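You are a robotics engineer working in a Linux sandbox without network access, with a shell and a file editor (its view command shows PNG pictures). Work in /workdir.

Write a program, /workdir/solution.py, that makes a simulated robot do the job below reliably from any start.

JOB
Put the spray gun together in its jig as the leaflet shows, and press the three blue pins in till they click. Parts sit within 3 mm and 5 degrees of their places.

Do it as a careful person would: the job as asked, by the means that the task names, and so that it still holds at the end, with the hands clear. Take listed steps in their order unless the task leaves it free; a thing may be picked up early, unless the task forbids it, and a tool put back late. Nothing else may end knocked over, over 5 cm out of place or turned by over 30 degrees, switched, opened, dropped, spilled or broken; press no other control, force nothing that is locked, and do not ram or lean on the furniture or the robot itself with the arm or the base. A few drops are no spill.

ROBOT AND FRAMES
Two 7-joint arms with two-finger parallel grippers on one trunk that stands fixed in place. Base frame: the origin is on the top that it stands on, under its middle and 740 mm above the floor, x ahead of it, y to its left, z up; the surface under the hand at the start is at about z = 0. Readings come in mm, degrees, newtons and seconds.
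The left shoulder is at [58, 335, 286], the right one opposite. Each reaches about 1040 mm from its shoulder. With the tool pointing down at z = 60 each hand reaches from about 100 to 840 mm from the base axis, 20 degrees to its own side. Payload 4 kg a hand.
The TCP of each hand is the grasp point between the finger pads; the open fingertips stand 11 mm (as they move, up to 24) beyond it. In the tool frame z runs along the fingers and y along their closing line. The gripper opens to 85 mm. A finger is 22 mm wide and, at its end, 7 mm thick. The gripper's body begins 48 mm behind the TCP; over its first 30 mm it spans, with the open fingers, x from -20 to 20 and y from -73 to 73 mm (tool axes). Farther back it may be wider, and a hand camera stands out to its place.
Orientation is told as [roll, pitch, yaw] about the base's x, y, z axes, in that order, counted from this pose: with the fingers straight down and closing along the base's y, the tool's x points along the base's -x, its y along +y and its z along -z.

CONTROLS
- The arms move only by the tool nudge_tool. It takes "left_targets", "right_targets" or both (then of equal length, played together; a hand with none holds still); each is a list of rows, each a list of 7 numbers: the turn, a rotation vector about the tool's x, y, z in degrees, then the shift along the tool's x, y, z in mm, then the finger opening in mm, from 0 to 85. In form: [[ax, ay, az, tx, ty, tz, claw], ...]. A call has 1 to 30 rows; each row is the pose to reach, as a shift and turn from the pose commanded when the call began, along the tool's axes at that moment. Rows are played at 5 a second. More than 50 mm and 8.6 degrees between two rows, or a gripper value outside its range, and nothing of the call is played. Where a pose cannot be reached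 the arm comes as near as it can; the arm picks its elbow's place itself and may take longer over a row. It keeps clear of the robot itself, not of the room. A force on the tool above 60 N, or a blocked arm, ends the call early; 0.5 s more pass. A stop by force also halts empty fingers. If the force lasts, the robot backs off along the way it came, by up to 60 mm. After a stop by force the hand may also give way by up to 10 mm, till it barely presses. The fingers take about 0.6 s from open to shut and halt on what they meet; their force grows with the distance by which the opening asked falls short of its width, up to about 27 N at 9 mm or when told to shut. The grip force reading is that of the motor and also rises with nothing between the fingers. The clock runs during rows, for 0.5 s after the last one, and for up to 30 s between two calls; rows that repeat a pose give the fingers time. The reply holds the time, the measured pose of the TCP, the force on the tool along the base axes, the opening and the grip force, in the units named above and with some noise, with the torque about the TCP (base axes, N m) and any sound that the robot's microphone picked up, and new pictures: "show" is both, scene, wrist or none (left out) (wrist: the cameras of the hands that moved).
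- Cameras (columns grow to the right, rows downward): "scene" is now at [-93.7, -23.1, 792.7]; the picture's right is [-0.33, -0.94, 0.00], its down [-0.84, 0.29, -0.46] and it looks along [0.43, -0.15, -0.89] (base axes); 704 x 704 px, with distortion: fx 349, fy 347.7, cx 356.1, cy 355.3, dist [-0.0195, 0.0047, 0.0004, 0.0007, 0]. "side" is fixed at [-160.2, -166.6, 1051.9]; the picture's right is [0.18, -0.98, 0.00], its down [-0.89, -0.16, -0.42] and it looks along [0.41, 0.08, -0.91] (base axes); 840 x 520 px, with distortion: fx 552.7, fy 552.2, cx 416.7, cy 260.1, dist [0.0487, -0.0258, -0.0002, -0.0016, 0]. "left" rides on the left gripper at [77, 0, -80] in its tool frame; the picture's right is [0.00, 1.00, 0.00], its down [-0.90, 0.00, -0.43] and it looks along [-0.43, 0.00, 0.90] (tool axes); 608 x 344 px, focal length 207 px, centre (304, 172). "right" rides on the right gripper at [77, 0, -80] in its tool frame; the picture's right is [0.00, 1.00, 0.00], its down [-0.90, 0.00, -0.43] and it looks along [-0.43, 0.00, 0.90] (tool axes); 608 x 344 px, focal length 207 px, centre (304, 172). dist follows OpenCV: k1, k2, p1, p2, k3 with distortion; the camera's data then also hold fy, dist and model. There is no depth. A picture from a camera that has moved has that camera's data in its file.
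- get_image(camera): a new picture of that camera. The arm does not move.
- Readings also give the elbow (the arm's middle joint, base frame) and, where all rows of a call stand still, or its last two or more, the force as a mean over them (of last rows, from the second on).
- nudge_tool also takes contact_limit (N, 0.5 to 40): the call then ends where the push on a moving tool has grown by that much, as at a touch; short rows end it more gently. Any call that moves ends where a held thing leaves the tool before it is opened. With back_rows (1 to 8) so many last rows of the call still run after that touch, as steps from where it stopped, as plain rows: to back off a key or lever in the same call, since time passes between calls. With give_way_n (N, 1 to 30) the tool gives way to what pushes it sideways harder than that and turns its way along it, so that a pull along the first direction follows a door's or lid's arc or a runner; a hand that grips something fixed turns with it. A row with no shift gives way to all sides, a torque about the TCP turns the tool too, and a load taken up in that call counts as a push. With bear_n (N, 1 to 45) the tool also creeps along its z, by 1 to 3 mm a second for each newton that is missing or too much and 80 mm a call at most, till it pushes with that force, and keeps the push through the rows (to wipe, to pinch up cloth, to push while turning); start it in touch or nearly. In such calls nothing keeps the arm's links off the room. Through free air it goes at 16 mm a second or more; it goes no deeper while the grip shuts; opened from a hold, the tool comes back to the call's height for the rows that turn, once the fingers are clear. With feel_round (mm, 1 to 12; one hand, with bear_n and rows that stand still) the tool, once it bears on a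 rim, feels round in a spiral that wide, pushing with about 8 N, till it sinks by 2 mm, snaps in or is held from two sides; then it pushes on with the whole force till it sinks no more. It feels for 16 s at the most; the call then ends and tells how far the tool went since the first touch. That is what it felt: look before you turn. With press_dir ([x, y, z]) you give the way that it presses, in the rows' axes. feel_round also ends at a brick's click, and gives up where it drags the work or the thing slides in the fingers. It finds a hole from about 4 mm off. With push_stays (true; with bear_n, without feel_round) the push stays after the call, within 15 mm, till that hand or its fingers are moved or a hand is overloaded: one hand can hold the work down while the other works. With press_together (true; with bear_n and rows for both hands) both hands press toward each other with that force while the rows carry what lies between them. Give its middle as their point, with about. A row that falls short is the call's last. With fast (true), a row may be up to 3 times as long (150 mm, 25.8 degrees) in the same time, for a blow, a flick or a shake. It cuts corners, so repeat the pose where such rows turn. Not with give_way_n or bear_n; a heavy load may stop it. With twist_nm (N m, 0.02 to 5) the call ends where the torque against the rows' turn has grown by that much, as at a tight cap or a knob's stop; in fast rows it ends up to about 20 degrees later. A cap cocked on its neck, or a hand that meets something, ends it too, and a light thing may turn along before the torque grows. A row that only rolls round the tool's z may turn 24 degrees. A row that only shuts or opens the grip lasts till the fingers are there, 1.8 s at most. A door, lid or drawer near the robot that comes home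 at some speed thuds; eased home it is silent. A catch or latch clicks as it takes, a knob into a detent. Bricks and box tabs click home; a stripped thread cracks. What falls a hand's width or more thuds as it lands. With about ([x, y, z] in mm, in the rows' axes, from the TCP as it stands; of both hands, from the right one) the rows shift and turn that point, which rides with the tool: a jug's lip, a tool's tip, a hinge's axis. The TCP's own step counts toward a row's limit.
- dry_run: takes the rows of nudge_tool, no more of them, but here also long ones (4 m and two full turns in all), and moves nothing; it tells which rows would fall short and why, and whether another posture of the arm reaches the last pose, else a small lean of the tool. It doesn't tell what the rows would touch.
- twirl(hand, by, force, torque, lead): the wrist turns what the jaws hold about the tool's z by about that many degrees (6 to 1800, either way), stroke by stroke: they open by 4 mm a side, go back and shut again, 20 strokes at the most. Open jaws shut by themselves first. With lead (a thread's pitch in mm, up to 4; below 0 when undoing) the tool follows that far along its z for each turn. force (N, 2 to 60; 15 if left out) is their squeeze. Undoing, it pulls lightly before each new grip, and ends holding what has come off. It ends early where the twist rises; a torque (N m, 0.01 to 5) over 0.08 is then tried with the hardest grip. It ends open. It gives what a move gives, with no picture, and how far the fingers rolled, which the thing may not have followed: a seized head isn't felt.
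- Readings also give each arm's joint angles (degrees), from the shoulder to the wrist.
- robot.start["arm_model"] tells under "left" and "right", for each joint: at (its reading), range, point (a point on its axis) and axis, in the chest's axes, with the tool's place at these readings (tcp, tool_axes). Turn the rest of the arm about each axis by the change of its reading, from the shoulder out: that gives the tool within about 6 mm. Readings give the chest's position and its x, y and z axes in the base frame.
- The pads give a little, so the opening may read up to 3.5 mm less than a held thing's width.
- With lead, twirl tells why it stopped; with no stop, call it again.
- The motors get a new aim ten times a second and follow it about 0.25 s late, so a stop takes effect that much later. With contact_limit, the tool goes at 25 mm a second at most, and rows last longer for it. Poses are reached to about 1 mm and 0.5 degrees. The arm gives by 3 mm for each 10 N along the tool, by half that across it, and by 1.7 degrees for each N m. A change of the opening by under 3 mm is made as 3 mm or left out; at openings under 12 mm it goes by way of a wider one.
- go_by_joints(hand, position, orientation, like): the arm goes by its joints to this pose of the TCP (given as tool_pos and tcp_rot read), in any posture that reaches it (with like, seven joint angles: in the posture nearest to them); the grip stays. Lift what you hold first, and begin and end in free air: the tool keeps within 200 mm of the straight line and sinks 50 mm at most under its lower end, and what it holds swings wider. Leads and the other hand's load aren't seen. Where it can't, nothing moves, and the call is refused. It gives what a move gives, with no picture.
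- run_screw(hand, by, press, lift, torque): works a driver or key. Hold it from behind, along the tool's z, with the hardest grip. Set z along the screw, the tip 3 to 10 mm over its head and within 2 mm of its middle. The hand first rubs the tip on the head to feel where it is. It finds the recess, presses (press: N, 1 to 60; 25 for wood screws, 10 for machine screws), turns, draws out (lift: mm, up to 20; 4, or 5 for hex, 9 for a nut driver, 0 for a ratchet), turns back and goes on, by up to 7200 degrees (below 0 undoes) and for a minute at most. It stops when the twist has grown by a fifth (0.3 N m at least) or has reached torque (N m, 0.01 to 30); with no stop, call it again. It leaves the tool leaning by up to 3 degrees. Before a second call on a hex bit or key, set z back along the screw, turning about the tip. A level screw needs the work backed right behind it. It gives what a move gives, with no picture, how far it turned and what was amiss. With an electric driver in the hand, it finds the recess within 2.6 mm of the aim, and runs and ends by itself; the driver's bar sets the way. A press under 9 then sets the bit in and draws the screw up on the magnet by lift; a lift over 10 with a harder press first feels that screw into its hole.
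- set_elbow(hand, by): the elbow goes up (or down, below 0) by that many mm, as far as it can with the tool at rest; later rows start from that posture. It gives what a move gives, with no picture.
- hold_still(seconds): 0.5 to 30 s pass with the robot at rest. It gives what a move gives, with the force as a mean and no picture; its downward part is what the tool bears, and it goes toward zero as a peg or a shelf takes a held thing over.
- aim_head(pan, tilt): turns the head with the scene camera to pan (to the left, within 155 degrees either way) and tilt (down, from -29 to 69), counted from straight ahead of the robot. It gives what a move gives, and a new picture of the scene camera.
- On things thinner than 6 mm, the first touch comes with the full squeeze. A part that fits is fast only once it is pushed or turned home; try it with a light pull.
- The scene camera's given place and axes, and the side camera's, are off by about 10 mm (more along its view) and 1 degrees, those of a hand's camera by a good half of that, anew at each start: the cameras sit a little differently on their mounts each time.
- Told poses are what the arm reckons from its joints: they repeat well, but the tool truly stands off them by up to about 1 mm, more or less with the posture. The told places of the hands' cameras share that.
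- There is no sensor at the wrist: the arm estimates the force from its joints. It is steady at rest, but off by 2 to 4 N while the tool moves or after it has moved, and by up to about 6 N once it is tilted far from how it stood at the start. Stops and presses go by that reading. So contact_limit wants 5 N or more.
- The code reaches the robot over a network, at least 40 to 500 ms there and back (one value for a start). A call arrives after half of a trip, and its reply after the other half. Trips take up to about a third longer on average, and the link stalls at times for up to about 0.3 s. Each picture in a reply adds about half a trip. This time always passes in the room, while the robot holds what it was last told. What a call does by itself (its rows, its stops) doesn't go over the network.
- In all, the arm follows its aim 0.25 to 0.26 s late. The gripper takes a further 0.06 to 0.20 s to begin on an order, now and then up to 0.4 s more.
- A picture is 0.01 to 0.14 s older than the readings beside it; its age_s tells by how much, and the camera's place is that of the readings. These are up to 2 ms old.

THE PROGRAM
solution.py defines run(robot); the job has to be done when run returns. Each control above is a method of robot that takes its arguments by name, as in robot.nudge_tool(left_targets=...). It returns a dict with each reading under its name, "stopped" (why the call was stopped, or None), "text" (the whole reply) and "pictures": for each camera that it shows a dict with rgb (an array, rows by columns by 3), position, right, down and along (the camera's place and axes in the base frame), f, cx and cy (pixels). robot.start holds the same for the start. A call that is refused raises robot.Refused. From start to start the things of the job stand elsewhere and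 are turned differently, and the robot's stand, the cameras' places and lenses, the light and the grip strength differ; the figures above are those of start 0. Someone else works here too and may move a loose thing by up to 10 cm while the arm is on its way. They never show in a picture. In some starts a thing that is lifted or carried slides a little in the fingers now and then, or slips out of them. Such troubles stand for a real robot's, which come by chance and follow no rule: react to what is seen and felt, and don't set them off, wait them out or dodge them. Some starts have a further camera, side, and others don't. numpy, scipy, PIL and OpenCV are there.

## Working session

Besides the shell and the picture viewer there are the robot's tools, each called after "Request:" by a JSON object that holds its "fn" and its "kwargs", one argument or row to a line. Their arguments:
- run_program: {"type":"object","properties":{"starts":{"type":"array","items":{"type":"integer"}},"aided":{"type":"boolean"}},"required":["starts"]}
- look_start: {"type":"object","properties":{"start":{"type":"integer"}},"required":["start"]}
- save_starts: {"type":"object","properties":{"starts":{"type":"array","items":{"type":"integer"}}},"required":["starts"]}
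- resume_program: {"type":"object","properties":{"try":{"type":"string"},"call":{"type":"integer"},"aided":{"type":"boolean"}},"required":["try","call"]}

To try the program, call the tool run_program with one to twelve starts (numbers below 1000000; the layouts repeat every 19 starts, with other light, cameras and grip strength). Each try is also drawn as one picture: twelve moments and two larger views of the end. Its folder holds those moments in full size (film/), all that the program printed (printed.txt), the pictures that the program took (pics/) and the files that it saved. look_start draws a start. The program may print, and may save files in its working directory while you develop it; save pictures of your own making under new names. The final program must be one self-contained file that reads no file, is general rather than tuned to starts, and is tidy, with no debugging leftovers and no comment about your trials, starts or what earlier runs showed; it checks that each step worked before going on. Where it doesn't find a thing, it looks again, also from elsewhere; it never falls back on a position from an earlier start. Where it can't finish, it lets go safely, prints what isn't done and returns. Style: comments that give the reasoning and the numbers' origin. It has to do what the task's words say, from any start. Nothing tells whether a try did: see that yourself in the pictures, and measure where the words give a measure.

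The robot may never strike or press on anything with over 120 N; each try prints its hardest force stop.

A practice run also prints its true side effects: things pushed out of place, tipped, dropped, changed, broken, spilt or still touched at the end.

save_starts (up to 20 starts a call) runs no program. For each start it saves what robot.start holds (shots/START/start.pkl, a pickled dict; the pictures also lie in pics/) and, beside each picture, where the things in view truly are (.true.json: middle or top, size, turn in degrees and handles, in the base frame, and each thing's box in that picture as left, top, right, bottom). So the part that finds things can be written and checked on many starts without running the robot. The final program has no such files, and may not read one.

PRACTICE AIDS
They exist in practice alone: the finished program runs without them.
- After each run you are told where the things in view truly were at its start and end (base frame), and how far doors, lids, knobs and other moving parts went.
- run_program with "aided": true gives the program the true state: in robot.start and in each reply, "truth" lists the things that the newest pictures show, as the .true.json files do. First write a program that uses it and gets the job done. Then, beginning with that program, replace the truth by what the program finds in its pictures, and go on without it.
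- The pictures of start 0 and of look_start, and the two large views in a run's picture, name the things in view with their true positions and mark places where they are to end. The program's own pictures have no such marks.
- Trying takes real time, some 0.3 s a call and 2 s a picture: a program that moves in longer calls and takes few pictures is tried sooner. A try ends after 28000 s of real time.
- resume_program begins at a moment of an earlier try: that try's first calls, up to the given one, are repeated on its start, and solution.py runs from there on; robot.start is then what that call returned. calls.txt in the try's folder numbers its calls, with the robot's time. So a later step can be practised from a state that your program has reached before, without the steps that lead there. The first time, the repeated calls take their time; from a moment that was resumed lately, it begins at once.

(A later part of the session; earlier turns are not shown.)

```bash
cd /workdir; cat src/g_grips.py src/h_station.py
```

```text
# ----------------------------------------------------------------------------
# How each part is held, and where it goes.
# ----------------------------------------------------------------------------


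@dataclasses.dataclass(eq=False)
class Grip:
    pose: np.ndarray  # the tool's, in the part's frame
    width: float  # of the part between the pads
    opening: float  # with which the fingers come down
    cost: float
    rest: int = 0  # in which of its rests the part is put down from this grip

    def points(self):
        """The hand's skin as it comes down, and the fingertips once they have all but closed."""
        closed = hand_points(round(self.width) + 4)
        return np.vstack([hand_points(round(self.opening)), closed[closed[:, 2] > 15]])

    def tool(self, pose):
        """Where the tool goes for a part at this pose: with both fingertips equally high."""
        tool = pose @ self.pose
        turn = -np.degrees(np.arcsin(tool[2, 1])) * unit(np.cross(tool[:3, 1], UP))
        return about(carry(tool, tip_beyond(self.width) * UP), 0, turn) @ tool

    def suits(self, pose):
        """Whether the hand then comes from above, closes about level and stays off the bench."""
        across, closing, along, height = (pose @ self.pose)[2]
        return (abs(closing) < 0.35 and along < -0.3
                and height + tip_beyond(self.width) * along - 11 * abs(across) > -1.5)


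@dataclasses.dataclass(eq=False)
class Part:
    name: str
    shape: Shape
    edges: list  # the shapes that are fitted to pictures
    rests: list  # the poses in which it lies on the level z = 0, the usual one first
    grips: list  # these leave the fingers room in the shell
    ferry: list  # with these the part can only be moved to another spot on the bench
    places: list  # in the jig's frame; more than one where the part is round
    engage: float  # how far above its place it first meets something
    play: float  # how far it may be off to the side and still go down
    snag: float = 2.8  # how far short of its place it may stop: what can hold it up is higher
    drop: float = 0.0  # how far above its place it is let go
    passing: list = ()  # grips of the toppled part, from which the other hand takes it over

    def stands(self, pose):
        """Whether it is a round part, whose axis is x, on its end."""
        return len(self.places) > 1 and abs(pose[2, 0]) > 0.7

    def lying_at(self, spot, rest=0):
        return shifted(self.rests[rest], (spot - carry(self.rests[rest], self.shape.middle)) * [1, 1, 0])


def pinches(x, y, headings, low, width, leans=(0,), cost=0.0, room=7):
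    """Grips with the fingertips' middle at (x, y) and their lowest corner at z = low.

    The camera is toward the heading; the fingers come down with room mm to spare each side.
    """
    back = frame((0, 0, -tip_beyond(width)))
    return [Grip(tool_pose((x, y, low + 11 * abs(np.sin(np.radians(lean)))), heading, lean) @ back,
                 width, width + 2 * room, cost + abs(lean) / 8)
            for heading in headings for lean in leans]


def nips(x, headings, low, width, leans, cost=0.0, room=7, y=0):
    """Leaning grips of a round thing that lies along x, with the pads' lower corners alone.

    What these corners cover at the height of its axis has its middle at (x, y).
    """
    grips = []
    for heading, lean in itertools.product(headings, leans):
        angle = np.radians(abs(lean))
        ahead = (11 * np.cos(angle) + low / np.tan(2 * angle)) * np.sign(lean)
        grips += pinches(*carry(flat(x, y, heading), (ahead, 0, 0))[:2], [heading], low, width, [lean], cost, room)
    return grips


def all_round(shape, low, slack=0.0):
    """Upright grips of a small part that lies along x, from all sides, for a tight spot.

    Square on, they are surest.  The part is wider than its shape by slack.
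    """
    grips = []
    for heading, aside in itertools.product(range(0, 360, 15), (0, 4, -4)):
        along, across, _ = carry(flat(0, 0, -heading), shape.corners).T
        x, y, _ = carry(flat(0, 0, heading), (along.mean() + aside, (across.min() + across.max()) / 2, 0))
        cost = 4 * abs(np.sin(np.radians([heading, 2 * heading]))).sum() + abs(aside) / 4
        grips += pinches(x, y, [heading], low, np.ptp(across) + slack, (0,), cost + 1, 3.5)
    return grips


def lying(height):
    return flat(0, 0, 0, height)


def on_end(height):
    """With x upward."""
    return frame((0, 0, height), (0, -90, 0))


def toppled(shape, heading=None):
    """On the side that faces this heading, with its top toward -x; or else upside down."""
    pose = (frame(turn=(180, 0, 0)) if heading is None
            else frame(turn=(0, -90, 0)) @ flat(0, 0, 180 - heading))
    return shifted(pose, -carry(pose, shape.corners)[:, 2].min() * UP)


def regrasped(grips, pose, rest=0):
    """Grips that were laid out round the part at this pose, in the part's own frame."""
    return [dataclasses.replace(grip, pose=inverse(pose) @ grip.pose, rest=rest) for grip in grips]


def tumbling(rest):
    """Grips across the ends of the catch on this side, for a quarter turn about the pads.

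    Taken by its top it can be stood up; taken by its bottom, brought down from its back.
    The ends are round, with their axes 4 mm up, and the catch is 19 mm thick.  Where there
    is no room for that, it is first taken out by its faces.
    """
    across = carry(CATCH_RESTS[rest], CATCH.corners)[:, 1]
    pose, width = shifted(CATCH_RESTS[rest], (0, -(across.min() + across.max()) / 2, -4.2)), np.ptp(across)
    faces = [grip for y, low in itertools.product((0, 9, -9), (-2, 3))
             for grip in pinches(-9.5, y, [90, 270], low, 19, WIDE[:3], 16 + abs(y) / 3 + low / 2, room=5)]
    return (regrasped(nips(-14.5, [0], -3, width, [60]) + nips(-16.5, [180], -3, width, [-30]), pose)
            + regrasped(nips(-4.5, [180], -3, width, [60]) + faces, pose, rest))


def offering(rest):
    """Grips at either end of the toppled trigger, with the camera turned away from its middle."""
    pose, grips = TRIGGER_RESTS[rest], []
    width = 12 if abs(pose[2, 2]) > 0.5 else 19
    for place, outward in (((-0.3, -100, 9.5), -1), ((-2.2, -21, 9.5), 1)):
        heading = yaw_of(pose @ flat(0, 0, 90 * outward))
        grips += pinches(*carry(pose, place)[:2], [heading], 3, width, (0, 20, -20))
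    return regrasped(grips, pose, rest)


WIDE = (0, 15, -15, 30, -30)
# A part that has fallen may lie on any side of its hull.
CATCH_RESTS = [lying(0)] + [toppled(CATCH, heading) for heading in (15.7, 155.5, 259.5, None)]
TRIGGER_RESTS = [lying(0)] + [toppled(TRIGGER, heading) for heading in (0.1, 182.3, None)]
CATCH_PART = Part(
    "safety catch", CATCH, [CATCH], CATCH_RESTS,
    pinches(-3.55, 20.2, [-80], 10.5, 9, (0, 10, -10), room=5),
    pinches(-3.7, 21, [-80, 100], 5, 9, WIDE, room=5) + pinches(-2.1, 11.7, [10, 190], 4, 38, WIDE, 2, room=5)
    + tumbling(1) + tumbling(2) + tumbling(3),
    [flat(*CATCH_POST, 0, FLOOR)], engage=TOP - FLOOR, play=0.7)
TRIGGER_PART = Part(
    "trigger", TRIGGER, [TRIGGER], TRIGGER_RESTS,
    pinches(-3.2, -30, [84], 4, 12, (0, 15, -15), room=6)
    + pinches(-3.5, -50, [92.3], 4, 12, (0, 15, -15), 2, room=6),
    [grip for x, y, heading, width in ((0, 4, 90, 17), (-2.7, -25, 84, 12), (-3.5, -52, 92.3, 12),
                                       (-2.6, -70, 92.3, 12), (0.9, -105, 97.4, 12))
     for grip in pinches(x, y, [heading, heading + 180], 4, width, WIDE, abs(y + 52) / 20, room=5)],
    [flat(*TRIGGER_POST, 0, FLOOR)], engage=TOP - FLOOR, play=0.7, snag=3.5,
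    passing=offering(1) + offering(2) + offering(3))
SPRING_PART = Part(
    "spring", SPRING, [SPRING], [lying(5.5), on_end(12.5)],
    pinches(0, 0, [0, 180], -2.3, 11, room=4),
    all_round(SPRING, -2.6, 1.7) + nips(0, [0, 180], -2.8, 11, WIDE[1:], room=4)
    + [grip for y in (0, 2.5, -2.5) for grip in nips(0, [90, 270], -2, 25, (40, -40), 4, 3.5, y)]
    + nips(7.5, [0], -3.5, 11, [-30], 8),  # this one lays it down if it stands on end
    [flat(-19.8, 55, yaw, RIM) for yaw in (0, 180)], engage=15, play=0.9, drop=0.8)
VALVE_PART = Part(
    "valve", VALVE, [BRASS], [lying(9.5)],
    pinches(5.1, -44.5, [99.8], -3, 12, room=4),
    pinches(5.1, -44.5, [99.8, -80.2], -7, 12, WIDE) + pinches(9.5, -70, [99.8, -80.2], -7, 12, WIDE, 5),
    [flat(39, 67.3, 0, RIM)], engage=12, play=0.7, drop=0.5)
COVER_PART = Part(
    "cover", COVER, [COVER, LABEL], [lying(0)],
    pinches(53.6, 7.5, [101.8], 2.5, 44.2, (0, 12, -12), room=6),
    pinches(53.6, 7.5, [101.8, -78.2], 2, 44.2, WIDE) + pinches(-5, 59.3, [0, 180], 2, 62, WIDE, 1),
    [flat(0, 0, 0, RIM)], engage=TOP - RIM, play=0.7, snag=2.0)
# A pin is taken by its head from behind, so that a quarter turn about the pads stands it up
# with its shaft free.  It is let go with its tip 10 mm under the cover's top.
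PIN_PARTS = [Part(
    f"pin {number}", PIN, [PIN], [lying(5.75), on_end(0)],
    [dataclasses.replace(grip, cost=cost) for grip, cost in zip(nips(2, [0], -4.5, 11.5, (60, 52)), (0, 2))],
    pinches(4.5, 0, [0, 180], -4, 11.5) + nips(4.5, [0, 180], -4.5, 11.5, WIDE[1:]) + all_round(PIN, -4)
    + nips(24, [0], -4.5, 4.8, [-30], 15),
    [flat(*hole, yaw, TOP + 26.8 - 10) @ frame(turn=(0, 90, 0)) for yaw in range(0, 360, 20)],
    engage=10, play=1.3) for number, hole in enumerate(PIN_HOLES, 1)]
PARTS = [CATCH_PART, TRIGGER_PART, SPRING_PART, VALVE_PART, COVER_PART] + PIN_PARTS


# ----------------------------------------------------------------------------
# The workplace: looking, and what is known of it.
# ----------------------------------------------------------------------------

JIG = Shape([box((-107, 107), (-103, 103), (0, TOP))])
HEAD_AIMS = [(0, 60), (-40, 55), (40, 55), (0, 35)]  # pan, tilt


class Station:
    """The robot, the last reply from it, and what its cameras have shown."""

    def __init__(self, robot):
        self.robot, self.reply = robot, robot.start
        self.gains = {name: colour_gains(robot.start["pictures"][name])
                      for name in ("scene", "left", "right")}
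        self.arms = [Arm(self, "right"), Arm(self, "left")]
        self.bench = Bench()
        self.scene_mount = np.eye(4)
        self.plate = None  # the pose of the jig's plate, which is bolted down
        self.jig = None  # that of the gun's frame on it, as the last picture showed it
        self.fitted = {}  # part: its pose in the jig's frame, for the parts that are in place
        self.slabs = {}  # shape: pose, of the wide low things that are known
        self.overviews = []  # pictures of much of the bench, the newest first
        self.heights = None
        self.parked = set()

    @property
    def case(self):
        return GUN if COVER_PART in self.fitted else SHELL

    def call(self, control, **arguments):
        """Give an order.  A reply leaves out the readings that can't have changed."""
        try:
            self.reply = {**self.reply, "heard": None, **getattr(self.robot, control)(**arguments)}
        except self.robot.Refused as why:
            raise Refusal(f"{control} was refused: {why}") from None
        return self.reply

    def room(self, arm, passing=False):
        """The obstacles for this arm; the other one counts unless it is yet to be parked.

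        A passing hand keeps above the whole jig, and above a loose part wherever that may lie.
        """
        if self.heights is None:
            self.heights = self.bench.heights(self.jig, [*self.slabs.items(), (PLATE, self.jig)])
        heights = np.maximum(self.heights, LOOSE * passing)
        for shape, place in ([(shape, np.eye(4)) for shape in ([JIG] if passing else RELIEF)]
                             + [(part.shape, place) for part, place in self.fitted.items()]):
            heights = np.maximum(heights, PLAN.mask(shape, self.jig @ place) * np.float32(shape.top(place)))
        balls = [other.chain.column if other is arm or self.parked == {arm} else other.chain.body(other.joints)
                 for other in self.arms]
        return Room(heights, np.vstack([KEEP_OFF, *balls]))

    def jig_distance(self, spot):
        """How far outside the jig's plate the spot is."""
        return (np.abs(carry(inverse(self.jig), spot)[:2]) - PLATE.corners.max(0)[:2]).max()

    def take_in(self, view, **how):
        self.bench.take_in(view, **how)
        self.heights = None

    def note_slab(self, shape, pose):
        self.slabs[shape], self.heights = pose, None

    def view(self, arm=None):
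        """A new picture from the arm's camera or else the head's, with the robot masked."""
        name = arm.side if arm else "scene"
        picture = self.call("get_image", camera=name)["pictures"][name]
        # A hand camera's place is reckoned from the tool's, since it is the tool that is aimed.
        pose = (told_pose(picture) @ self.scene_mount if not arm
                else arm.pose @ LENS @ (np.eye(4) if arm.mount is None else arm.mount))
        view = View(picture, pose, self.gains[name])
        balls = np.vstack([STAND] + [other.chain.body(other.joints)[:None if other is not arm else 20]
                                     for other in self.arms])
        view.hidden = view.mask(balls_shape(balls + [0, 0, 0, 5]), np.eye(4))
        if arm:
            view.hidden |= view.mask(fingers(arm.gap), arm.pose, 2)
        return view

    def view_from(self, arm, pose):
        """A picture with the tool in this pose, and the fingers out of the way."""
        arm.travel(pose)
        if arm.opening < 85:
            arm.set_fingers(85)
        return self.view(arm)

    def overview(self, aim=None):
        if aim:
            self.call("aim_head", pan=aim[0], tilt=aim[1])
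        view = self.view()
        self.take_in(view)
        self.overviews.insert(0, view)
        return view

    def survey(self):
        """Find the jig with the head's camera, and map the bench."""
        for least in (0.48, 0.41):
            if any(self.search_jig(self.overview(aim), least) for aim in HEAD_AIMS):
                return
            for arm in self.arms:  # they may hide it: swing them 30 degrees out, over the leaflets
                high, shoulder = shifted(arm.pose, (340 - arm.pose[2, 3]) * UP), arm.chain.shoulder
                bearing = np.angle(complex(*(high[:3, 3] - shoulder)[:2]), deg=True)
                aside = about(shoulder, 0, (np.copysign(30, shoulder[1]) - bearing) * UP) @ high
                arm.nudge((high, 85, 40), (aside, 85, 40))
        raise Mishap("the jig isn't to be seen")

    def search_jig(self, view, least, wanted=lambda spot: True):
        """Look for the dark shell on its white plate; tells whether it scored well enough."""
        for score, pose in search(view, SHELL, np.eye(4), "white", wanted)[:1]:
            if score > least:
                x, _, _ = fit([(view, SHELL, lambda x: pose @ flat(*x), view.hidden)],
                              (8, 8, 4), (14, 10, 7, 4, 2.5, 2))
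                self.jig = pose @ flat(*x)
                return True
        return False

    def see_jig(self, view, hidden=0):
        """Correct the jig's pose by a close picture, so that the arm's own error drops out.

        That error, up to 1 mm, shifts the plate and the shell alike; the shell has another
        1 mm of play.  The plate is fitted first, so that the search for the shell's edges
        can be short: a shadow's edge may lie close by.
        """
        hidden = view.hidden | hidden
        for part, place in self.fitted.items():
            if part is not COVER_PART:
                hidden |= view.mask(part.shape, self.jig @ place, 4)
        plate, covered = self.plate, hidden | view.mask(self.case, self.plate, 2)
        targets = [(view, PLATE, lambda x: plate @ flat(*x[:4]), covered),
                   (view, self.case, lambda x: plate @ flat(*x[:4]) @ flat(*x[4:]), hidden)]
        sigma = (1.5, 1.5, 0.7, 0.7, 0.5, 0.5, 0.3, 0.5)  # x, y, yaw and z of each
        plate = plate @ flat(*fit(targets[:1], sigma[:4], (4, 2.5, 2))[0])
        x, counts, shares = fit(targets, sigma, (2.5, 2, 1.5))
        if np.dot(counts, shares) > max(60, sum(counts) / 2):
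            self.jig = plate @ flat(*x[:4]) @ flat(*x[4:7])

    def park(self, arm):
        """Put the hand high up on its own side, as far out as the room allows."""
        room, outward = self.room(arm), np.sign(arm.chain.shoulder[1])
        options = []
        for bearing, turn in itertools.product(range(-20, 80, 10), (180, 90, -90)):
            spot = carry(flat(*arm.chain.shoulder[:2], outward * bearing), (330, 0, 340))
            pose = tool_pose(spot, outward * bearing + turn)
            options.append((arm.cost(pose, room, arm.skin()) - bearing / 25
                            + apart(pose, arm.pose)[1] / 200, pose))
        arm.travel(min(options, key=lambda option: option[0])[1])
        self.parked.add(arm)

    def use(self, arm):
        """Clear the other arm away, and see that this one's camera is measured."""
        for other in self.arms:
            if other is not arm and other not in self.parked:
                self.park(other)
                if arm.mount is None:
                    self.overview()  # of what that arm has hidden so far
        self.parked.discard(arm)
        if arm.mount is None:
            self.calibrate(arm)
            self.overview()  # of what this one has hidden

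    def lookout(self, arm, spot, distance, room, unlike=(), aside=0):
        """The (cost, pose) from which the arm best looks at the spot, unlike some earlier poses.

        The spot is to show aside mm to the right of the picture's middle.
        """
        options = []
        for yaw, lean, far in itertools.product(range(0, 360, 30), range(-20, 60, 15), (1, 1.35)):
            pose = tool_pose((0, 0, 0), yaw, lean)
            lens = pose @ LENS
            sight = spot - np.outer(np.linspace(70 / distance, far, 12),
                                    lens[:3, :3] @ (aside, 0, distance))
            pose = shifted(pose, sight[-1] - lens[:3, 3])
            alike = sum(max(100 - apart(pose, other)[1], 0) / 12 for other in unlike)
            cost = (abs(lean - 25) / 12 + 5 * (far - 1) + apart(pose, arm.pose)[1] / 120 + alike
                    + 2 * room.rub(sight))
            options.append((cost, pose))
        best = (np.inf, None)
        for cost, pose in sorted(options, key=lambda option: option[0]):
            if cost > best[0]:
                break
            cost += arm.cost(pose, room, hand_points(85))
            if cost < best[0]:
                best = (cost, pose)
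        return best

    def look(self, arm, spot, distance, **how):
        """A picture of the spot from about this distance."""
        _, pose = self.lookout(arm, spot, distance, self.room(arm, passing=True), **how)
        if pose is None:
            raise Mishap("the hand can't get to look there")
        return self.view_from(arm, pose)

    def calibrate(self, arm):
        """Measure how the hand's camera sits on its mount, from four looks at the jig.

        Only one mount makes the jig stand still while the hand turns, tilts and shifts over it.
        """
        told, poses, views = self.jig, [], []
        first = self.plate is None
        for distance, aside in ((260, 0), (200, 90), (190, -90), (200, 0)):
            views.append(self.look(arm, self.jig[:3, 3], distance, unlike=poses, aside=aside))
            poses.append(arm.pose)
            if first and len(views) == 1:
                self.search_jig(views[0], 0.4, lambda spot: self.jig_distance(spot) < 0)
        jig = shifted(self.jig, -self.jig[2, 3] * UP)

        def place(k, shape):
            # The unknowns: the mount, the plate, the shell's play on the plate, and the
            # arm's own error in each posture.
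            def moved(x):
                error = x[12 + 6 * k:18 + 6 * k]
                true = views[k].pose @ frame(x[:3], x[3:6]) @ frame(error[:3], error[3:])
                return (views[k].pose @ inverse(true) @ jig @ flat(*x[6:9])
                        @ flat(*(shape is not PLATE) * x[9:12]))
            return moved

        x, counts, shares = fit([(view, shape, place(k, shape), view.hidden)
                                 for k, view in enumerate(views) for shape in (self.case, PLATE)],
                                [6] * 3 + [0.7] * 3 + [8, 8, 1.5] + [1, 1, 0.5]
                                + ([0.4] * 3 + [0.08] * 3) * 4, (16, 12, 9, 6, 4, 2.5, 2, 2))
        if np.average(shares, weights=counts) < 0.5:
            raise Mishap("the camera can't be measured against the jig")
        arm.mount, self.plate = frame(x[:3], x[3:6]), jig @ flat(*x[6:9])
        self.jig = self.plate @ flat(*x[9:12])
        if first:
            # The head's camera is off by as much as it misplaced the jig.
            seen_from = self.overviews[0].pose
            self.scene_mount = inverse(seen_from) @ shifted(seen_from, (self.jig - told)[:3, 3])
            self.bench = Bench()
            for view in self.overviews:
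                view.pose = view.pose @ self.scene_mount
                self.take_in(view)
        for view in views:
            view.pose = view.pose @ arm.mount
            self.take_in(view, radius=1.3 * view.eye[2])
        self.overviews += views
```

```bash
cd /workdir; cat dev/env.py dev/ck.py dev/hooks.py dev/lg.py dev/show.py; cat dev/drops.py dev/drops2.py; python3 dev/lg.py 25_39 455 485 | cut -c1-200
```

```text
import os,sys,glob,json,time; sys.path.insert(0,'dev')
from vw import *
for _f in sorted(glob.glob('src/*.py')): exec(compile(open(_f).read(),_f,'exec'))
np.set_printoptions(suppress=True,linewidth=220,precision=2)
_b=load('tmp/bundle.pkl'); M0=frame(_b['mean'][:3],_b['mean'][3:])
D3='runs/003_start0/';D5='runs/005_start0/'
def draw(view,items,s=4,pad=12,g=.6,whole=False):
    pts=[view.project(carry(p,outline(view,sh,p,1.5)[0])) for sh,p in items]; A=np.vstack(pts)
    if not len(A): return np.zeros((10,10,3),np.uint8)
    lo=np.maximum(A.min(0)-pad,0).astype(int); hi=np.minimum(A.max(0)+pad,view.size).astype(int)
    if whole: lo,hi=np.array([0,0]),view.size
    im=gam(cv2.resize(np.uint8(np.clip(view.rgb[lo[1]:hi[1],lo[0]:hi[0],::-1],0,255)),None,fx=s,fy=s,interpolation=cv2.INTER_CUBIC),g)
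    for P,c in zip(pts,[(255,0,255),(0,255,255),(255,255,0),(0,255,0),(0,0,255)]*3):
        for u in (P-lo+.5)*s-.5: cv2.circle(im,(int(round(u[0])),int(round(u[1]))),1 if s>3.5 else 0,c,-1)
    return im
def true_pose(t):
    n=t['name']; c=t['centre']; P=flat(c[0],c[1],t['yaw'])
    off={'safety catch':(7.4,-12.7,0,0),'trigger':(1.2,52,0,0),'gun valve':(60.4,84.7,0,9.5),'push pin':(-13.4,0,0,6),'trigger spring':(0,0,0,25.5)}.get(n,(0,0,0,0))
    return P@flat(*off)
NAMES={'safety catch':CATCH,'trigger':TRIGGER,'gun valve':VALVE,'push pin':PIN,'gun cover':COVER,'gun shell':SHELL,'parts block':BLOCK}
def getview(run,n):
    d=load(f'{run}/v{n:03d}.pkl'); v=View(d['picture'],d['pose'],d['gains']); v.number=n; v.hidden=d['hidden']; v.d=d; return v
def rundir(k):
    k=str(k).split('_'); return sorted(glob.glob(f'runs/{int(k[0]):03d}_start'+(k[1] if len(k)>1 else '*')))[0]
import gzip,pickle,collections
def gett(run,n): return pickle.load(gzip.open(f'{run}/t{n:03d}.pkl.gz'))
def mapim(h,s=1):
    im=cv2.applyColorMap(np.uint8(np.clip(np.sqrt(np.float32(h)/300)*255,0,255)),cv2.COLORMAP_TURBO); im[h==0]=(40,40,40)
    im=np.ascontiguousarray(im[::-1,::-1])
    for x in range(0,1000,200):
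        for y in range(-800,801,200):
            r,c=cells(np.array([x,y,0.])); cv2.drawMarker(im,(int(859-c),int(659-r)),(255,255,255),cv2.MARKER_CROSS,5 if x or y else 15)
    return im[100:620]
exec(open('dev/replay.py').read())
class _Loader(pickle.Unpickler):
    def persistent_load(self, k): return PARTS[k[1]] if k[0] == 'part' else [*PARTS[k[1]].grips, *PARTS[k[1]].ferry, *PARTS[k[1]].passing][k[2]] if k[0] == 'grip' else globals()[k[1]] if k[0] == 'name' else Fake
def cks(run): return sorted(int(f.split('ck')[-1][:-7]) for f in glob.glob(run+'/ck*.pkl.gz'))
def getck(run,n): return _Loader(gzip.open(f'{run}/ck{n}.pkl.gz')).load()[0]


# ---- development hooks ----
import pickle, time as _time, gzip as _gz, os as _os, builtins as _bi, traceback as _tb
np.set_printoptions(suppress=True, linewidth=220, precision=2)
_N = [0]; _S = []; _TRUE = {}; _LOG = open('log.txt', 'w', buffering=1); _NOTES = []; _HELD = [None]
def log(*a): _bi.print(*a, file=_LOG)
def print(*a): log(*a); _NOTES.append(f"#{_N[0]} " + " ".join(map(str, a)).replace("Setback: ", "")[:70])
def P(pose): return f"({pose[0,3]:.1f},{pose[1,3]:.1f},{pose[2,3]:.1f}|{heading_and_lean(pose)[0]:.0f},{heading_and_lean(pose)[1][0]:.0f},{heading_and_lean(pose)[1][1]:.0f})"
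def PP(pose): return f"({pose[0,3]:.1f},{pose[1,3]:.1f},{pose[2,3]:.1f}|{turn_of(pose).round(1)})"
def _name(x): return next((k for k, v in globals().items() if v is x), '?')
_OURS = ('safety catch', 'trigger', 'trigger spring', 'gun valve', 'gun cover', 'gun shell', 'parts block')
def _truth(r):
    seen = {}
    for t in r.get('truth') or []:
        seen.setdefault(t['name'], []).append((*t['centre'], t['yaw'], t.get('tilt', 0)))
    for name, now in seen.items():
        old = _TRUE.setdefault(name, list(now))
        for t in now:
            if not any(np.abs(np.subtract(t, o)).max() < 1.5 for o in old):
                if name in _OURS or name == 'push pin' or any(np.abs(np.subtract(t, o))[:3].max() < 60 for o in old) and name == 'leaflet':
                    log('      TRUTH', name, [int(a) for a in t])
                if name in _OURS: old[:] = [t]
                else: old.append(t)
_call = Station.call
def _logged(self, control, **a):
    if not _S: _S.append(self); _truth(self.reply)
    try: r = _call(self, control, **a)
    except Mishap as e: log('   REFUSED', control, np.round(a.get('position', 0)), np.round(a.get('like', 0)), str(e)[:150]); raise
    _N[0] += 1
    side = a.get('hand') or next((k[:-8] for k in a if k.endswith('_targets')), None)
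    if side:
        arm = next(x for x in self.arms if x.side == side)
        extra = f" q{arm.joints.round().astype(int).tolist()}".replace(', ', ',') if 'like' in a else f" gap {arm.gap:.1f} F{arm.reading('force').round(0).astype(int).tolist()}"
        if 'like' in a and np.abs(arm.joints - a['like']).max() > 25: extra += f" UNLIKE{np.round(a['like']).astype(int).tolist()}".replace(', ', ',')
        if 'feel_round' in a: extra += ' FEEL'
        stop = (r['stopped'] or ''); stop = 'TOUCH' if 'as much as was asked' in stop else stop[:90]
        if arm.load and r.get('truth'):
            mid = carry(arm.pose @ arm.load[1], arm.load[0].middle)
            t = min(r['truth'], key=lambda t: np.linalg.norm(t['centre'] - mid)); d = (t['centre'] - mid) @ arm.pose[:3, :3]
            if np.linalg.norm(d) < 30: extra += f" off{d.round(1)}"
        log(f"  #{_N[0]} {r['time_s']:.0f}s {side[0]} {control[:2]} {P(arm.pose)}{extra}", stop, r['heard'] or '')
    _truth(r)
    return r
Station.call = _logged
_view = Station.view
def _viewed(self, arm=None):
    v = _view(self, arm); v.number = _N[0]
    name = arm.side if arm else 'scene'
    pickle.dump(dict(picture=self.reply['pictures'][name], pose=v.pose, gains=self.gains[name], hidden=v.hidden, tool=arm.pose if arm else None, gap=arm.gap if arm else None, load=arm.load[1] if arm and arm.load else None, jig=self.jig, plate=self.plate, mount=arm.mount if arm else None, truth=self.reply.get('truth'), fitted=[PARTS.index(p) for p in self.fitted]), open(f'v{_N[0]:03d}.pkl', 'wb'))
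    return v
Station.view = _viewed
_fit = fit; _K = [0]; _F = []
def fit(targets, sigma, *a, **k):
    x, n, s = _fit(targets, sigma, *a, **k)
    names = [_name(t[1]) for t in targets]
    log(f"    fit v{getattr(targets[0][0], 'number', 0)}", '+'.join(names[:2]), x[:12].round(1), *[f'{b:.2f}/{a}' for a, b in zip(n, s)])
    _F.append([(getattr(t[0], 'number', 0), nm, t[2](x)) for t, nm in zip(targets, names)]); pickle.dump(_F, open('fits.pkl', 'wb'))
    return x, n, s
_options = Job.options
def _opts(self, part, pose, above=0):
    r = _options(self, part, pose, above)
    log('    options', PP(pose), above, *[f"{w.arm.side[0]}{'F' if w.place is None else 'D'}{[*part.grips, *part.ferry, *part.passing].index(w.grip)}:{w.cost:.1f}" for w in r[:4]], f"rub {self.station.room(r[0].arm).rub(carry(r[0].grip.tool(r[0].pose), r[0].grip.points)):.1f}")
    return r
Job.options = _opts
_blob = fit_blob
def fit_blob(view, shape, pose, *a, **k):
    p, s = _blob(view, shape, pose, *a, **k); log(f"    blob v{view.number}", PP(p), 'moved', (p - pose)[:2, 3].round(1), round(float(s), 2))
    _F.append([(view.number, _name(shape), p)]); pickle.dump(_F, open('fits.pkl', 'wb'))
    return p, s
_coil = fit_coil
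def fit_coil(view, pose):
    p, s = _coil(view, pose); log(f"    blob v{view.number} coil", PP(p), 'moved', (p - pose)[:2, 3].round(1), round(float(s), 2))
    _F.append([(view.number, 'SPRING', p)]); pickle.dump(_F, open('fits.pkl', 'wb'))
    return p, s
_drag = Job.drag
def _dragged(self, part, pose):
    print('DRAG', part.name); _drag(self, part, pose); log('    dragged from', PP(pose), 'to', PP(self.last[part]))
Job.drag = _dragged
_sits = Job.sits
def _sat(self, part, view):
    r = _sits(self, part, view); log('    sits', part.name, r); return r
Job.sits = _sat
_travel = Arm.travel
def _trav(self, goal):
    st = self.station
    def dump(name): pickle.dump(d, _gz.open(name, 'wb', 1))
    d = dict(side=self.side, goal=goal, jig=st.jig, reply={k: v for k, v in st.reply.items() if k not in ('pictures', 'text', 'truth')}, heights=np.float16(st.room(self) and st.heights), load=self.load and self.load[1], shape=self.load and _name(self.load[0])); n = _N[0]
    try: _travel(self, goal)
    except Mishap as e: log('   TRAVEL FAILED', n, P(goal), e); dump(f'x{n:03d}.pkl.gz'); raise
    dump(f't{n:03d}.pkl.gz')
Arm.travel = _trav

class _Saver(pickle.Pickler):
    def persistent_id(self, x):
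        if isinstance(x, Part): return ('part', PARTS.index(x))
        if isinstance(x, Grip): return next(('grip', i, [*p.grips, *p.ferry, *p.passing].index(x)) for i, p in enumerate(PARTS) if x in [*p.grips, *p.ferry, *p.passing])
        if isinstance(x, Shape) or (isinstance(x, type) and globals().get(x.__name__) is x):
            if _name(x) != '?': return ('name', _name(x))
        if _S and x is _S[0].robot: return ('robot', 0)
class _Loader(pickle.Unpickler):
    def persistent_load(self, k): return PARTS[k[1]] if k[0] == 'part' else [*PARTS[k[1]].grips, *PARTS[k[1]].ferry, *PARTS[k[1]].passing][k[2]] if k[0] == 'grip' else globals()[k[1]] if k[0] == 'name' else self.robot
def checkpoint(job, part):
    for v in job.station.overviews: v.__dict__.pop('colours', None)
    if _S:
        with _gz.open(f'ck{_N[0]}.pkl.gz', 'wb', 1) as f: _Saver(f).dump((job, _N[0]))
    log(f'===== {part.name} at call {_N[0]}')
def restore(robot, path):
    L = _Loader(_gz.open(path)); L.robot = robot; job, _N[0] = L.load(); _S.append(job.station)
    return job
_step = Job.step
def _stepped(self, part):
    checkpoint(self, part)
    try: return _step(self, part)
    except Mishap: raise
    except Exception: log(_tb.format_exc()); raise
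Job.step = _stepped
_run = run
def run(robot):
    try: _run(robot)
    finally:
        _bi.print(' | '.join(_NOTES)[-1200:], f"[{_S[0].reply['time_s']:.0f}s]")
_lower = Job.lower
def _lowered(self, part, pose, *a, **k):
    _lower(self, part, pose, *a, **k); r = (self.arm.pose @ self.arm.load[1] - pose)[2, 3]; log(f'    lower {part.name} short {r:.1f}'); return r
Job.lower = _lowered
# lg.py RUN from to [min share]: compact log between two call numbers
import sys,re,glob
k=sys.argv[1].split('_'); run=sorted(glob.glob(f'/workdir/runs/{int(k[0]):03d}_start'+(k[1] if len(k)>1 else '*')))[0]
a,b=int(sys.argv[2]),int(sys.argv[3]); least=float(sys.argv[4]) if len(sys.argv)>4 else 0.42; n=0
for l in open(run+'/log.txt'):
    m=re.match(r'\s+#(\d+) ',l)
    if m: n=int(m[1])
    m=re.match(r'\s+(fit|blob) v(\d+)',l)
    if m: n=int(m[2])
    if a<=n<=b:
        if l.startswith('    fit') and ('PLATE' in l or float(l.split()[-1].split('/')[0])<least): continue
        print(re.sub(r'\s+',' ',l.strip()).replace('-0,','0,').replace('-0)','0)')[:140])
# show.py RUN  vN[:scale] ... : pictures with the last fit of each shape drawn in; "c" suffix crops
exec(open('dev/env.py').read())
run=rundir(sys.argv[1]); fits=load(run+"/fits.pkl"); ims=[]
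for a in sys.argv[2:]:
    c=a.endswith('c'); a=a.rstrip('c'); n,s=(a.split(':')+['1.5'])[:2]; n=int(n); v=getview(run,n); items={}
    for F in fits:
        for k,name,pose in F:
            if k==n and name in globals() and not(c and name in('SHELL','PLATE','GUN')): items[name]=(globals()[name],pose)
    if items: im=draw(v,list(items.values()),float(s),pad=25,whole=not c)
    else: im=gam(cv2.resize(np.uint8(np.clip(v.rgb[...,::-1],0,255)),None,fx=float(s),fy=float(s),interpolation=cv2.INTER_CUBIC),.6)
    if not c:
        cs,_=cv2.findContours(cv2.resize(v.hidden,im.shape[1::-1],interpolation=cv2.INTER_NEAREST),cv2.RETR_LIST,cv2.CHAIN_APPROX_SIMPLE); cv2.drawContours(im,cs,-1,(0,140,255),1)
    if v.d['tool'] is not None: im=np.ascontiguousarray(im[::-1,::-1])
    cv2.putText(im,str(n),(4,16),0,.6,(0,0,255),2); ims.append(im)
mont(ims,max(1,min(len(ims),1900//max(i.shape[1] for i in ims))),'tmp/a.png')

# ---- stress test: every part is dropped once on its way ----
_bring = Job.bring; _DROPPED = set(); _RNG = []
def _brought(self, pose, rise):
    arm, st = self.arm, self.station
    part = next(p for p in PARTS if p not in st.fitted)
    if part in _DROPPED: return _bring(self, pose, rise)
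    if not _RNG: _RNG.append(np.random.default_rng(int(abs(st.jig[0, 3] * 1000 + arm.pose[1, 3] * 77777))))
    rng = _RNG[0]; _DROPPED.add(part)
    tool = pose @ inverse(arm.load[1]); goal = shifted(tool, max(CARRY - carry(tool, arm.skin())[:, 2].min(), rise) * UP)
    room = st.room(arm, passing=True)
    poses, postures, rubs = arm.route(goal, room)
    k = int(rng.integers(1, len(poses)))
    if k > 1: arm.follow(room, poses[:k], postures[:k], rubs[:k])
    tilt = {CATCH_PART: 22, TRIGGER_PART: 22, SPRING_PART: 15}.get(part, 3)
    end = shifted(poses[k], (8 if tilt > 5 else 0) * UP) @ frame(turn=(rng.uniform(-tilt, tilt), rng.uniform(-8, 8) * (tilt > 5), 0))
    step = inverse(arm.aim) @ end; mid = arm.aim @ frame(0.6 * step[:3, 3], 0.6 * turn_of(step))
    arm.nudge((mid, 0, 25), (end, arm.gap + 14, 25)); arm.glide(shifted(poses[k], 8 * UP), 0); arm.set_fingers(0)
    raise Mishap(f'DROP {part.name[:4]}')
Job.bring = _brought

# ---- stress test: the small parts are dropped at random over the jig ----
_bring = Job.bring; _DROPPED = collections.Counter(); _RNG = []; TRIES = 16
def _brought(self, pose, rise):
    arm, st = self.arm, self.station
    part = next(p for p in PARTS if p not in st.fitted)
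    if _DROPPED[part] >= (3 if part is SPRING_PART else 1 if part.shape is PIN else 0) or not self.over_jig(part, pose): return _bring(self, pose, rise)
    if not _RNG: _RNG.append(np.random.default_rng(int(abs(st.jig[0, 3] * 1000 + arm.pose[1, 3] * 77777))))
    rng = _RNG[0]; _DROPPED[part] += 1
    _bring(self, pose, rise)
    for _ in range(50):
        spot = carry(st.jig, (rng.uniform(-90, 95), rng.uniform(-85, 95), 0))
        end = about(arm.pose[:3, 3], (spot - pose[:3, 3]) * [1, 1, 0], rng.uniform(-35, 35) * UP) @ arm.pose
        if cv2.pointPolygonTest(np.float32(OUTLINE), carry(inverse(st.jig), spot)[:2].tolist(), True) > -8 and arm.cost(end, st.room(arm, passing=True), arm.skin()) < 6: break
    arm.travel(end); arm.set_fingers(arm.gap + 14); arm.set_fingers(0)
    raise Mishap(f'DROP {part.name[:5]}')
Job.bring = _brought
#455 1298s r go (332.2,-147.1,165.4|120,0,25) q[38,23,-22,116,34,61,-141]
fit v456 BRASS [ 0.2 -0.9 -0.7 -0.3 -0.6 -0.1] 0.76/75
sits valve True
===== cover at call 456
options (244.4,-560.8,0.0|[ 0. 0. 103.5]) 120 rD0:inf rD1:inf rD2:inf lD0:inf rub 177.5
#457 1321s r go (215.3,-576.3,146.2|210,0,25) q[-126,32,-60,125,5,42,95]
fit v458 COVER+LABEL [-3.4 -2.3 -0.1 0. -0. 1.6] 0.86/351 1.00/63
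fit v458 COVER+LABEL [-3.5 -2.4 -0.3 0.4 -0.2 1.5] 0.87/350 1.00/63
options (241.7,-555.0,-0.1|[ 0. -0. 96.1]) 0 rD1:17.1 rF14:24.4 rF20:24.4 rF10:24.9 rub 0.1
#459 1330s r go (368.2,-253.4,115.0|192,0,12) q[-26,22,-51,136,49,26,-53]
fit v460 CATCH [ 0.8 -3.7 0. 0. -0. -17.2] 0.65/55
sits safety catch False
#461 1336s r go (297.7,-192.9,82.8|90,0,25) q[63,32,20,123,11,45,-143]
fit v462 CATCH [ 2. -4.1 0. 0. -0. -17.3] 0.92/65
sits safety catch False
Setback: the safety catch has shifted.
===== safety catch at call 462
#463 1337s r go (297.3,-192.0,82.9|90,0,25) q[63,32,20,123,11,45,-143]
fit v464 CATCH [ 2. -4.1 0. -0. -0. -17.4] 0.94/65
sits safety catch False
options (285.7,-233.3,9.5|[ -0. -0. -90.1]) 120 lD2:16.4 lD0:23.6 rD0:25.2 rD1:26.4 rub 1.2
#465 1343s r go (172.8,-640.4,340.1|20,0,0) q[6,17,98,99,-17,84,-66]
#466 1349s l go (238.9,201.7,204.1|80,0,13) q[-66,30,-110,134,22,51,42]
#467 1354s l go (297.6,-191.6,82.2|90,0,25) q[39,44,-30,102,25,18,9]
fit v468 CATCH [ 0.6 0.3 -0. 0. -0. 1.7] 0.46/68
fit v468 CATCH [-0.5 -0.6 0. 0. 0. 2.5] 0.64/64
fit v468 CATCH [-0.5 -0.2 1.4 2.6 1.3 2.5] 0.65/66
options (285.4,-233.6,29.0|[ -17.3 -179.2 -0. ]) 0 lF103:37.4 rF103:40.2 rD0:inf rD1:inf rub 4.1
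#469 1359s l go (296.3,-194.7,81.3|126,0,14) q[67,41,-1,93,7,32,-18]
#470 1364s l go (292.4,-209.8,79.5|269,0,-30) q[58,40,-1,105,-60,17,-92]
fit v471 CATCH [-0. -0. -0. -0. -0. 1.6] 0.42/65
Setback: the safety catch isn't where it was.
===== safety catch at call 471
#472 1369s l go (270.8,-209.8,82.3|167,0,17) q[85,45,14,86,8,42,-68]
#473 1371s l go (267.6,-209.6,82.8|150,0,25) q[88,42,15,98,19,26,-64]
fit v474 CATCH [ 1.3 -4.3 0. -0. -0. -17.7] 0.81/64
sits safety catch False
options (285.4,-233.6,29.0|[ -17.3 -179.2 -0. ]) 120 rF103:34.7 rF25:37.8 lF103:38.0 rD0:inf rub 4.1
#475 1377s l go (227.7,148.3,191.2|154,0,14) q[142,35,127,141,-40,53,35]
#476 1383s l go (177.8,595.4,326.2|160,0,1) q[24,17,115,107,-17,82,114]
#477 1385s l go (173.4,639.8,340.2|160,0,0) q[7,14,96,99,-14,83,110]
#478 1390s r go (329.3,-223.0,82.7|0,0,25) q[53,48,59,113,-39,73,-151]
fit v479 CATCH [ 0.6 -0.3 0. 0. -0. -0. ] 0.68/66
fit v479 CATCH [ 0.6 -0.1 1. 1. -0.1 -0.2] 0.65/66
options (286.2,-232.9,29.0|[ 16.5 179.2 0. ]) 0 rF103:46.5 lF103:55.5 rD0:inf rD1:inf rub 7.3
#480 1400s r go (293.3,-208.7,79.6|270,0,-30) q[27,39,-32,122,41,60,0]
Setback: the safety catch isn't where it was.
===== safety catch at call 481
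#482 1406s r go (308.7,-244.5,82.2|-68,0,11) q[-27,29,-44,135,19,26,82]
#483 1408s r go (314.5,-256.5,82.7|-60,0,25) q[-43,40,-51,128,14,37,105]
fit v484 CATCH [ 1.9 -4.3 0. -0. -0. -17.7] 0.98/65
sits safety catch False
options (286.2,-232.9,29.0|[ 16.5 179.2 0. ]) 120 rF25:36.4 rF103:41.4 lF103:44.5 rD0:inf rub 49.3
#485 1411s r go (312.0,-252.4,83.3|-60,0,25) q[-34,35,-37,128,-2,36,122]
```

```bash
cd /workdir; for s in 38 42 43; do echo "== $s"; grep -E "options.* 0 |DRAG|Setback|TRUTH (gun shell|trigger spring|safety|trigger )" runs/025_start$s/log.txt | sed -e 's/ \+/ /g' | cut -c1-125 | awk 'NR>8' | head -60; done | cut -c1-125 | head -150
```

```text
== 38
 TRUTH trigger [338, -30, 58, -158, 1]
 TRUTH trigger [340, -71, 57, -142, 1]
 TRUTH trigger [342, -113, 57, -125, 1]
 TRUTH trigger [353, -198, 58, -92, 1]
 TRUTH trigger [354, -199, 20, -91, 1]
 options (506.8,131.3,25.5|[ -0. -0. -91.5]) 0 lD0:3.5 lD1:3.5 rD0:6.5 rD1:6.5 rub 0.7
 TRUTH trigger spring [507, 132, 53, -94, 1]
 TRUTH trigger spring [463, -23, 53, -92, 0]
 TRUTH trigger spring [420, -178, 53, -90, 0]
 TRUTH trigger spring [383, -218, 53, -115, 1]
 TRUTH trigger spring [361, -213, 12, -152, 141]
Setback: DROP sprin.
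 options (359.6,-212.0,11.5|[ -0. -0. -151.5]) 0 lF86:37.4 lF89:37.5 rF89:40.2 rF86:40.3 rub 5.7
DRAG spring
 TRUTH trigger spring [361, -212, 11, -152, 150]
 TRUTH trigger spring [337, -217, 11, -151, 179]
 TRUTH trigger spring [336, -218, 12, -151, 175]
 options (334.8,-217.4,11.5|[ -0. -0. -150.]) 0 lD1:36.7 lF81:37.0 rD1:38.3 rD0:38.3 rub 14.2
DRAG spring
 TRUTH safety catch [298, -227, 19, -88, 2]
 TRUTH trigger [354, -200, 20, -89, 0]
 TRUTH trigger spring [337, -220, 11, -151, 153]
 TRUTH trigger spring [337, -221, 12, -151, 143]
 options (336.3,-220.4,11.5|[ -0. -0. -144.]) 0 lD1:37.8 lF90:37.9 lF93:37.9 lF14:38.2 rub 14.3
DRAG spring
 TRUTH trigger spring [351, -221, 11, -151, 118]
 TRUTH trigger spring [353, -219, 11, -151, 120]
 options (352.2,-219.3,11.5|[ -0. -0. -150.]) 0 lF51:31.2 rF16:33.3 rF51:33.3 lF16:35.0 rub 0.9
 options (352.0,-220.3,11.5|[ -0. -0. -156.]) 0 lF90:36.0 lF93:36.1 lF53:37.6 lF82:38.3 rub 3.9
 TRUTH safety catch [298, -225, 19, -88, 2]
 TRUTH trigger [354, -197, 20, -91, 0]
Setback: the fingers don't get down to the spring.
 TRUTH safety catch [311, -214, 47, -86, 32]
 TRUTH trigger [366, -181, 47, -91, 34]
 TRUTH gun shell [375, -181, 50, -89, 32]
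 TRUTH safety catch [367, -163, 32, -59, 17]
 TRUTH trigger [419, -124, 36, -79, 17]
 TRUTH gun shell [429, -123, 38, -78, 17]
 options (353.0,-220.3,11.5|[ -0. -0. -147.]) 0 lF51:33.4 rF16:35.4 rF51:35.4 lF16:36.9 rub 0.9
 TRUTH safety catch [367, -163, 26, -58, 14]
 TRUTH trigger [417, -126, 43, -77, 15]
 TRUTH gun shell [427, -125, 46, -76, 15]
Setback: the fingers don't get down to the spring.
 TRUTH safety catch [367, -162, 24, -59, 14]
 TRUTH trigger [417, -125, 39, -78, 14]
 TRUTH gun shell [428, -124, 42, -77, 14]
 TRUTH safety catch [343, -155, 30, -65, 9]
 TRUTH trigger [400, -125, 26, -85, 8]
 TRUTH gun shell [410, -125, 27, -84, 8]
 options (352.1,-220.9,11.5|[ -0. -0. -150.]) 0 rF16:41.7 rF51:41.7 rF93:43.7 rF90:43.8 rub 4.1
DRAG spring
 TRUTH safety catch [344, -156, 29, -66, 2]
 TRUTH trigger [400, -126, 28, -85, 1]
 TRUTH gun shell [411, -126, 29, -85, 1]
 TRUTH safety catch [333, -153, 24, -71, 6]
 TRUTH trigger [392, -127, 25, -91, 5]
 TRUTH trigger spring [350, -219, 11, -152, 124]
 TRUTH gun shell [402, -129, 26, -90, 5]
 TRUTH trigger spring [349, -219, 11, -152, 126]
 options (348.1,-219.6,11.5|[ -0. -0. -150.]) 0 rF16:35.5 rF51:35.5 rF53:39.7 rF17:39.7 rub 1.0
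== 42
 TRUTH trigger [270, 4, 58, -80, 0]
 TRUTH trigger [355, -148, 58, -91, 0]
 TRUTH trigger [355, -149, 20, -90, 0]
 options (415.0,172.3,25.5|[ 0. 0. -84.]) 0 rD0:3.1 rD1:3.1 lD0:7.8 lD1:7.8 rub 0.7
 TRUTH trigger spring [414, 173, 26, -87, 2]
 TRUTH trigger spring [414, 172, 54, -87, 2]
 TRUTH trigger spring [329, 0, 53, -89, 2]
 TRUTH trigger spring [421, -129, 53, -90, 2]
 TRUTH trigger spring [415, -196, 53, -59, 2]
 TRUTH trigger spring [400, -201, 16, -86, 94]
Setback: DROP sprin.
 options (400.2,-202.5,15.5|[ 0. 0. -84.]) 0 rD0:5.0 rD1:5.0 lD0:12.4 lD1:12.4 rub 0.8
 TRUTH trigger spring [400, -201, 15, -84, 90]
 TRUTH trigger spring [400, -202, 53, -84, 90]
 TRUTH trigger spring [420, -130, 53, 90, 89]
 TRUTH trigger spring [366, -182, 53, 111, 90]
 TRUTH trigger spring [365, -162, 19, -147, 91]
 TRUTH trigger spring [364, -162, 19, -177, 90]
Setback: DROP sprin.
Setback: the spring isn't to be seen.
 options (370.7,-165.9,11.5|[ 0. 0. -33.]) 0 lF74:55.0 lF79:55.0 lF92:55.5 lF91:55.5 rub 16.2
DRAG spring
 TRUTH trigger spring [364, -162, 18, 99, 90]
 TRUTH trigger spring [361, -169, 20, 61, 87]
 TRUTH trigger spring [346, -162, 12, 24, 48]
 options (345.4,-163.6,11.5|[ -0. -0. -151.5]) 0 lF15:34.5 lF52:34.5 rF15:36.7 rF52:36.7 rub 2.3
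DRAG spring
 TRUTH trigger spring [347, -163, 11, 24, 41]
 TRUTH trigger spring [338, -168, 11, 24, 30]
 TRUTH trigger spring [335, -168, 11, 24, 30]
 options (334.2,-168.8,11.5|[ -0. -0. -153.]) 0 lD0:38.3 lD1:38.8 lF76:42.8 lF81:43.2 rub 14.2
DRAG spring
 TRUTH trigger spring [336, -171, 11, 24, 7]
 TRUTH trigger spring [336, -170, 11, 24, 0]
 options (336.6,-170.4,11.5|[ -0. -0. -156.]) 0 lD1:38.3 lF89:40.7 lF86:40.7 lD0:42.1 rub 12.4
 options (337.1,-169.3,11.5|[ -0. -0. -150.]) 0 lF86:41.2 lF89:41.2 lF14:41.6 lF50:41.6 rub 5.1
 TRUTH safety catch [294, -173, 20, -73, 1]
 TRUTH safety catch [294, -173, 19, -71, 2]
 TRUTH trigger [353, -148, 20, -91, 0]
Setback: the fingers don't get down to the spring.
 TRUTH safety catch [294, -172, 20, -70, 0]
 options (335.7,-169.1,11.5|[ -0. -0. -153.]) 0 lF89:45.0 lD1:45.2 rF89:47.9 rF86:47.9 rub 5.7
DRAG spring
 TRUTH trigger spring [352, -173, 11, 24, 29]
 options (353.3,-173.8,11.5|[ -0. -0. -154.5]) 0 rF87:40.7 rF88:40.7 rF19:42.2 rF54:42.2 rub 4.8
DRAG spring
 TRUTH trigger spring [345, -176, 11, 23, 61]
 options (343.8,-177.1,11.5|[ -0. -0. -157.5]) 0 rF83:37.5 rF84:37.6 rF91:45.2 rF92:45.3 rub 1.4
Setback: the spring isn't where it was.
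 options (344.6,-176.1,11.5|[ -0. -0. -156.]) 0 rF84:43.9 lF19:46.7 lF54:46.7 rF88:47.3 rub 3.1
DRAG spring
 TRUTH trigger spring [330, -174, 11, 23, 91]
 options (329.9,-173.6,11.5|[ -0. -0. -157.5]) 0 lD1:50.1 lF89:53.6 lD0:54.2 rF89:56.6 rub 16.6
DRAG spring
 TRUTH trigger spring [330, -174, 11, 23, 88]
 TRUTH trigger spring [328, -169, 11, 23, 147]
 TRUTH trigger spring [328, -169, 11, 23, 150]
 options (326.6,-169.2,11.5|[ -0. -0. -148.5]) 0 lD0:47.0 lD1:47.5 lF3:50.9 lF40:51.5 rub 13.1
DRAG spring
 TRUTH safety catch [294, -172, 20, -72, 1]
== 43
 TRUTH trigger [305, -148, 20, -90, 0]
 options (335.7,110.7,25.5|[ 0. 0. -64.5]) 0 rD0:2.3 rD1:2.3 lD0:5.5 lD1:5.5 rub 0.7
 TRUTH trigger spring [335, 111, 53, -64, 1]
 TRUTH trigger spring [274, -48, 53, -81, 1]
 TRUTH trigger spring [371, -127, 52, -90, 1]
 TRUTH trigger spring [365, -94, 52, -88, 1]
 TRUTH trigger spring [394, -108, 16, 90, 110]
Setback: DROP sprin.
 options (393.6,-109.2,15.5|[ 0. 0. -88.5]) 0 lF90:30.3 lF82:30.4 lF93:30.5 lF85:30.6 rub 0.7
 TRUTH trigger spring [394, -110, 16, 89, 111]
 TRUTH trigger spring [393, -109, 53, 89, 111]
 TRUTH trigger spring [367, -110, 53, 72, 111]
 TRUTH trigger spring [340, -111, 53, 56, 111]
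 TRUTH trigger spring [311, -112, 53, 39, 111]
 TRUTH trigger spring [283, -112, 52, 23, 110]
 TRUTH trigger spring [254, -111, 52, 6, 110]
 TRUTH trigger spring [225, -109, 52, -10, 111]
 TRUTH trigger spring [196, -107, 52, -27, 111]
 TRUTH trigger spring [168, -103, 52, -43, 110]
 TRUTH trigger spring [140, -100, 52, -60, 111]
 TRUTH trigger spring [140, -100, 6, -60, 111]
 TRUTH trigger spring [139, -101, 6, -60, 103]
 options (139.0,-101.1,5.5|[ 0. 0. -58.5]) 0 lD0:4.2 lD1:4.4 lF2:17.5 lF38:17.8 rub 0.0
 TRUTH trigger spring [139, -101, 6, -55, 130]
 TRUTH trigger spring [139, -101, 54, -55, 130]
 TRUTH trigger spring [370, -129, 54, -90, 130]
 TRUTH trigger spring [305, -143, 53, -124, 130]
```

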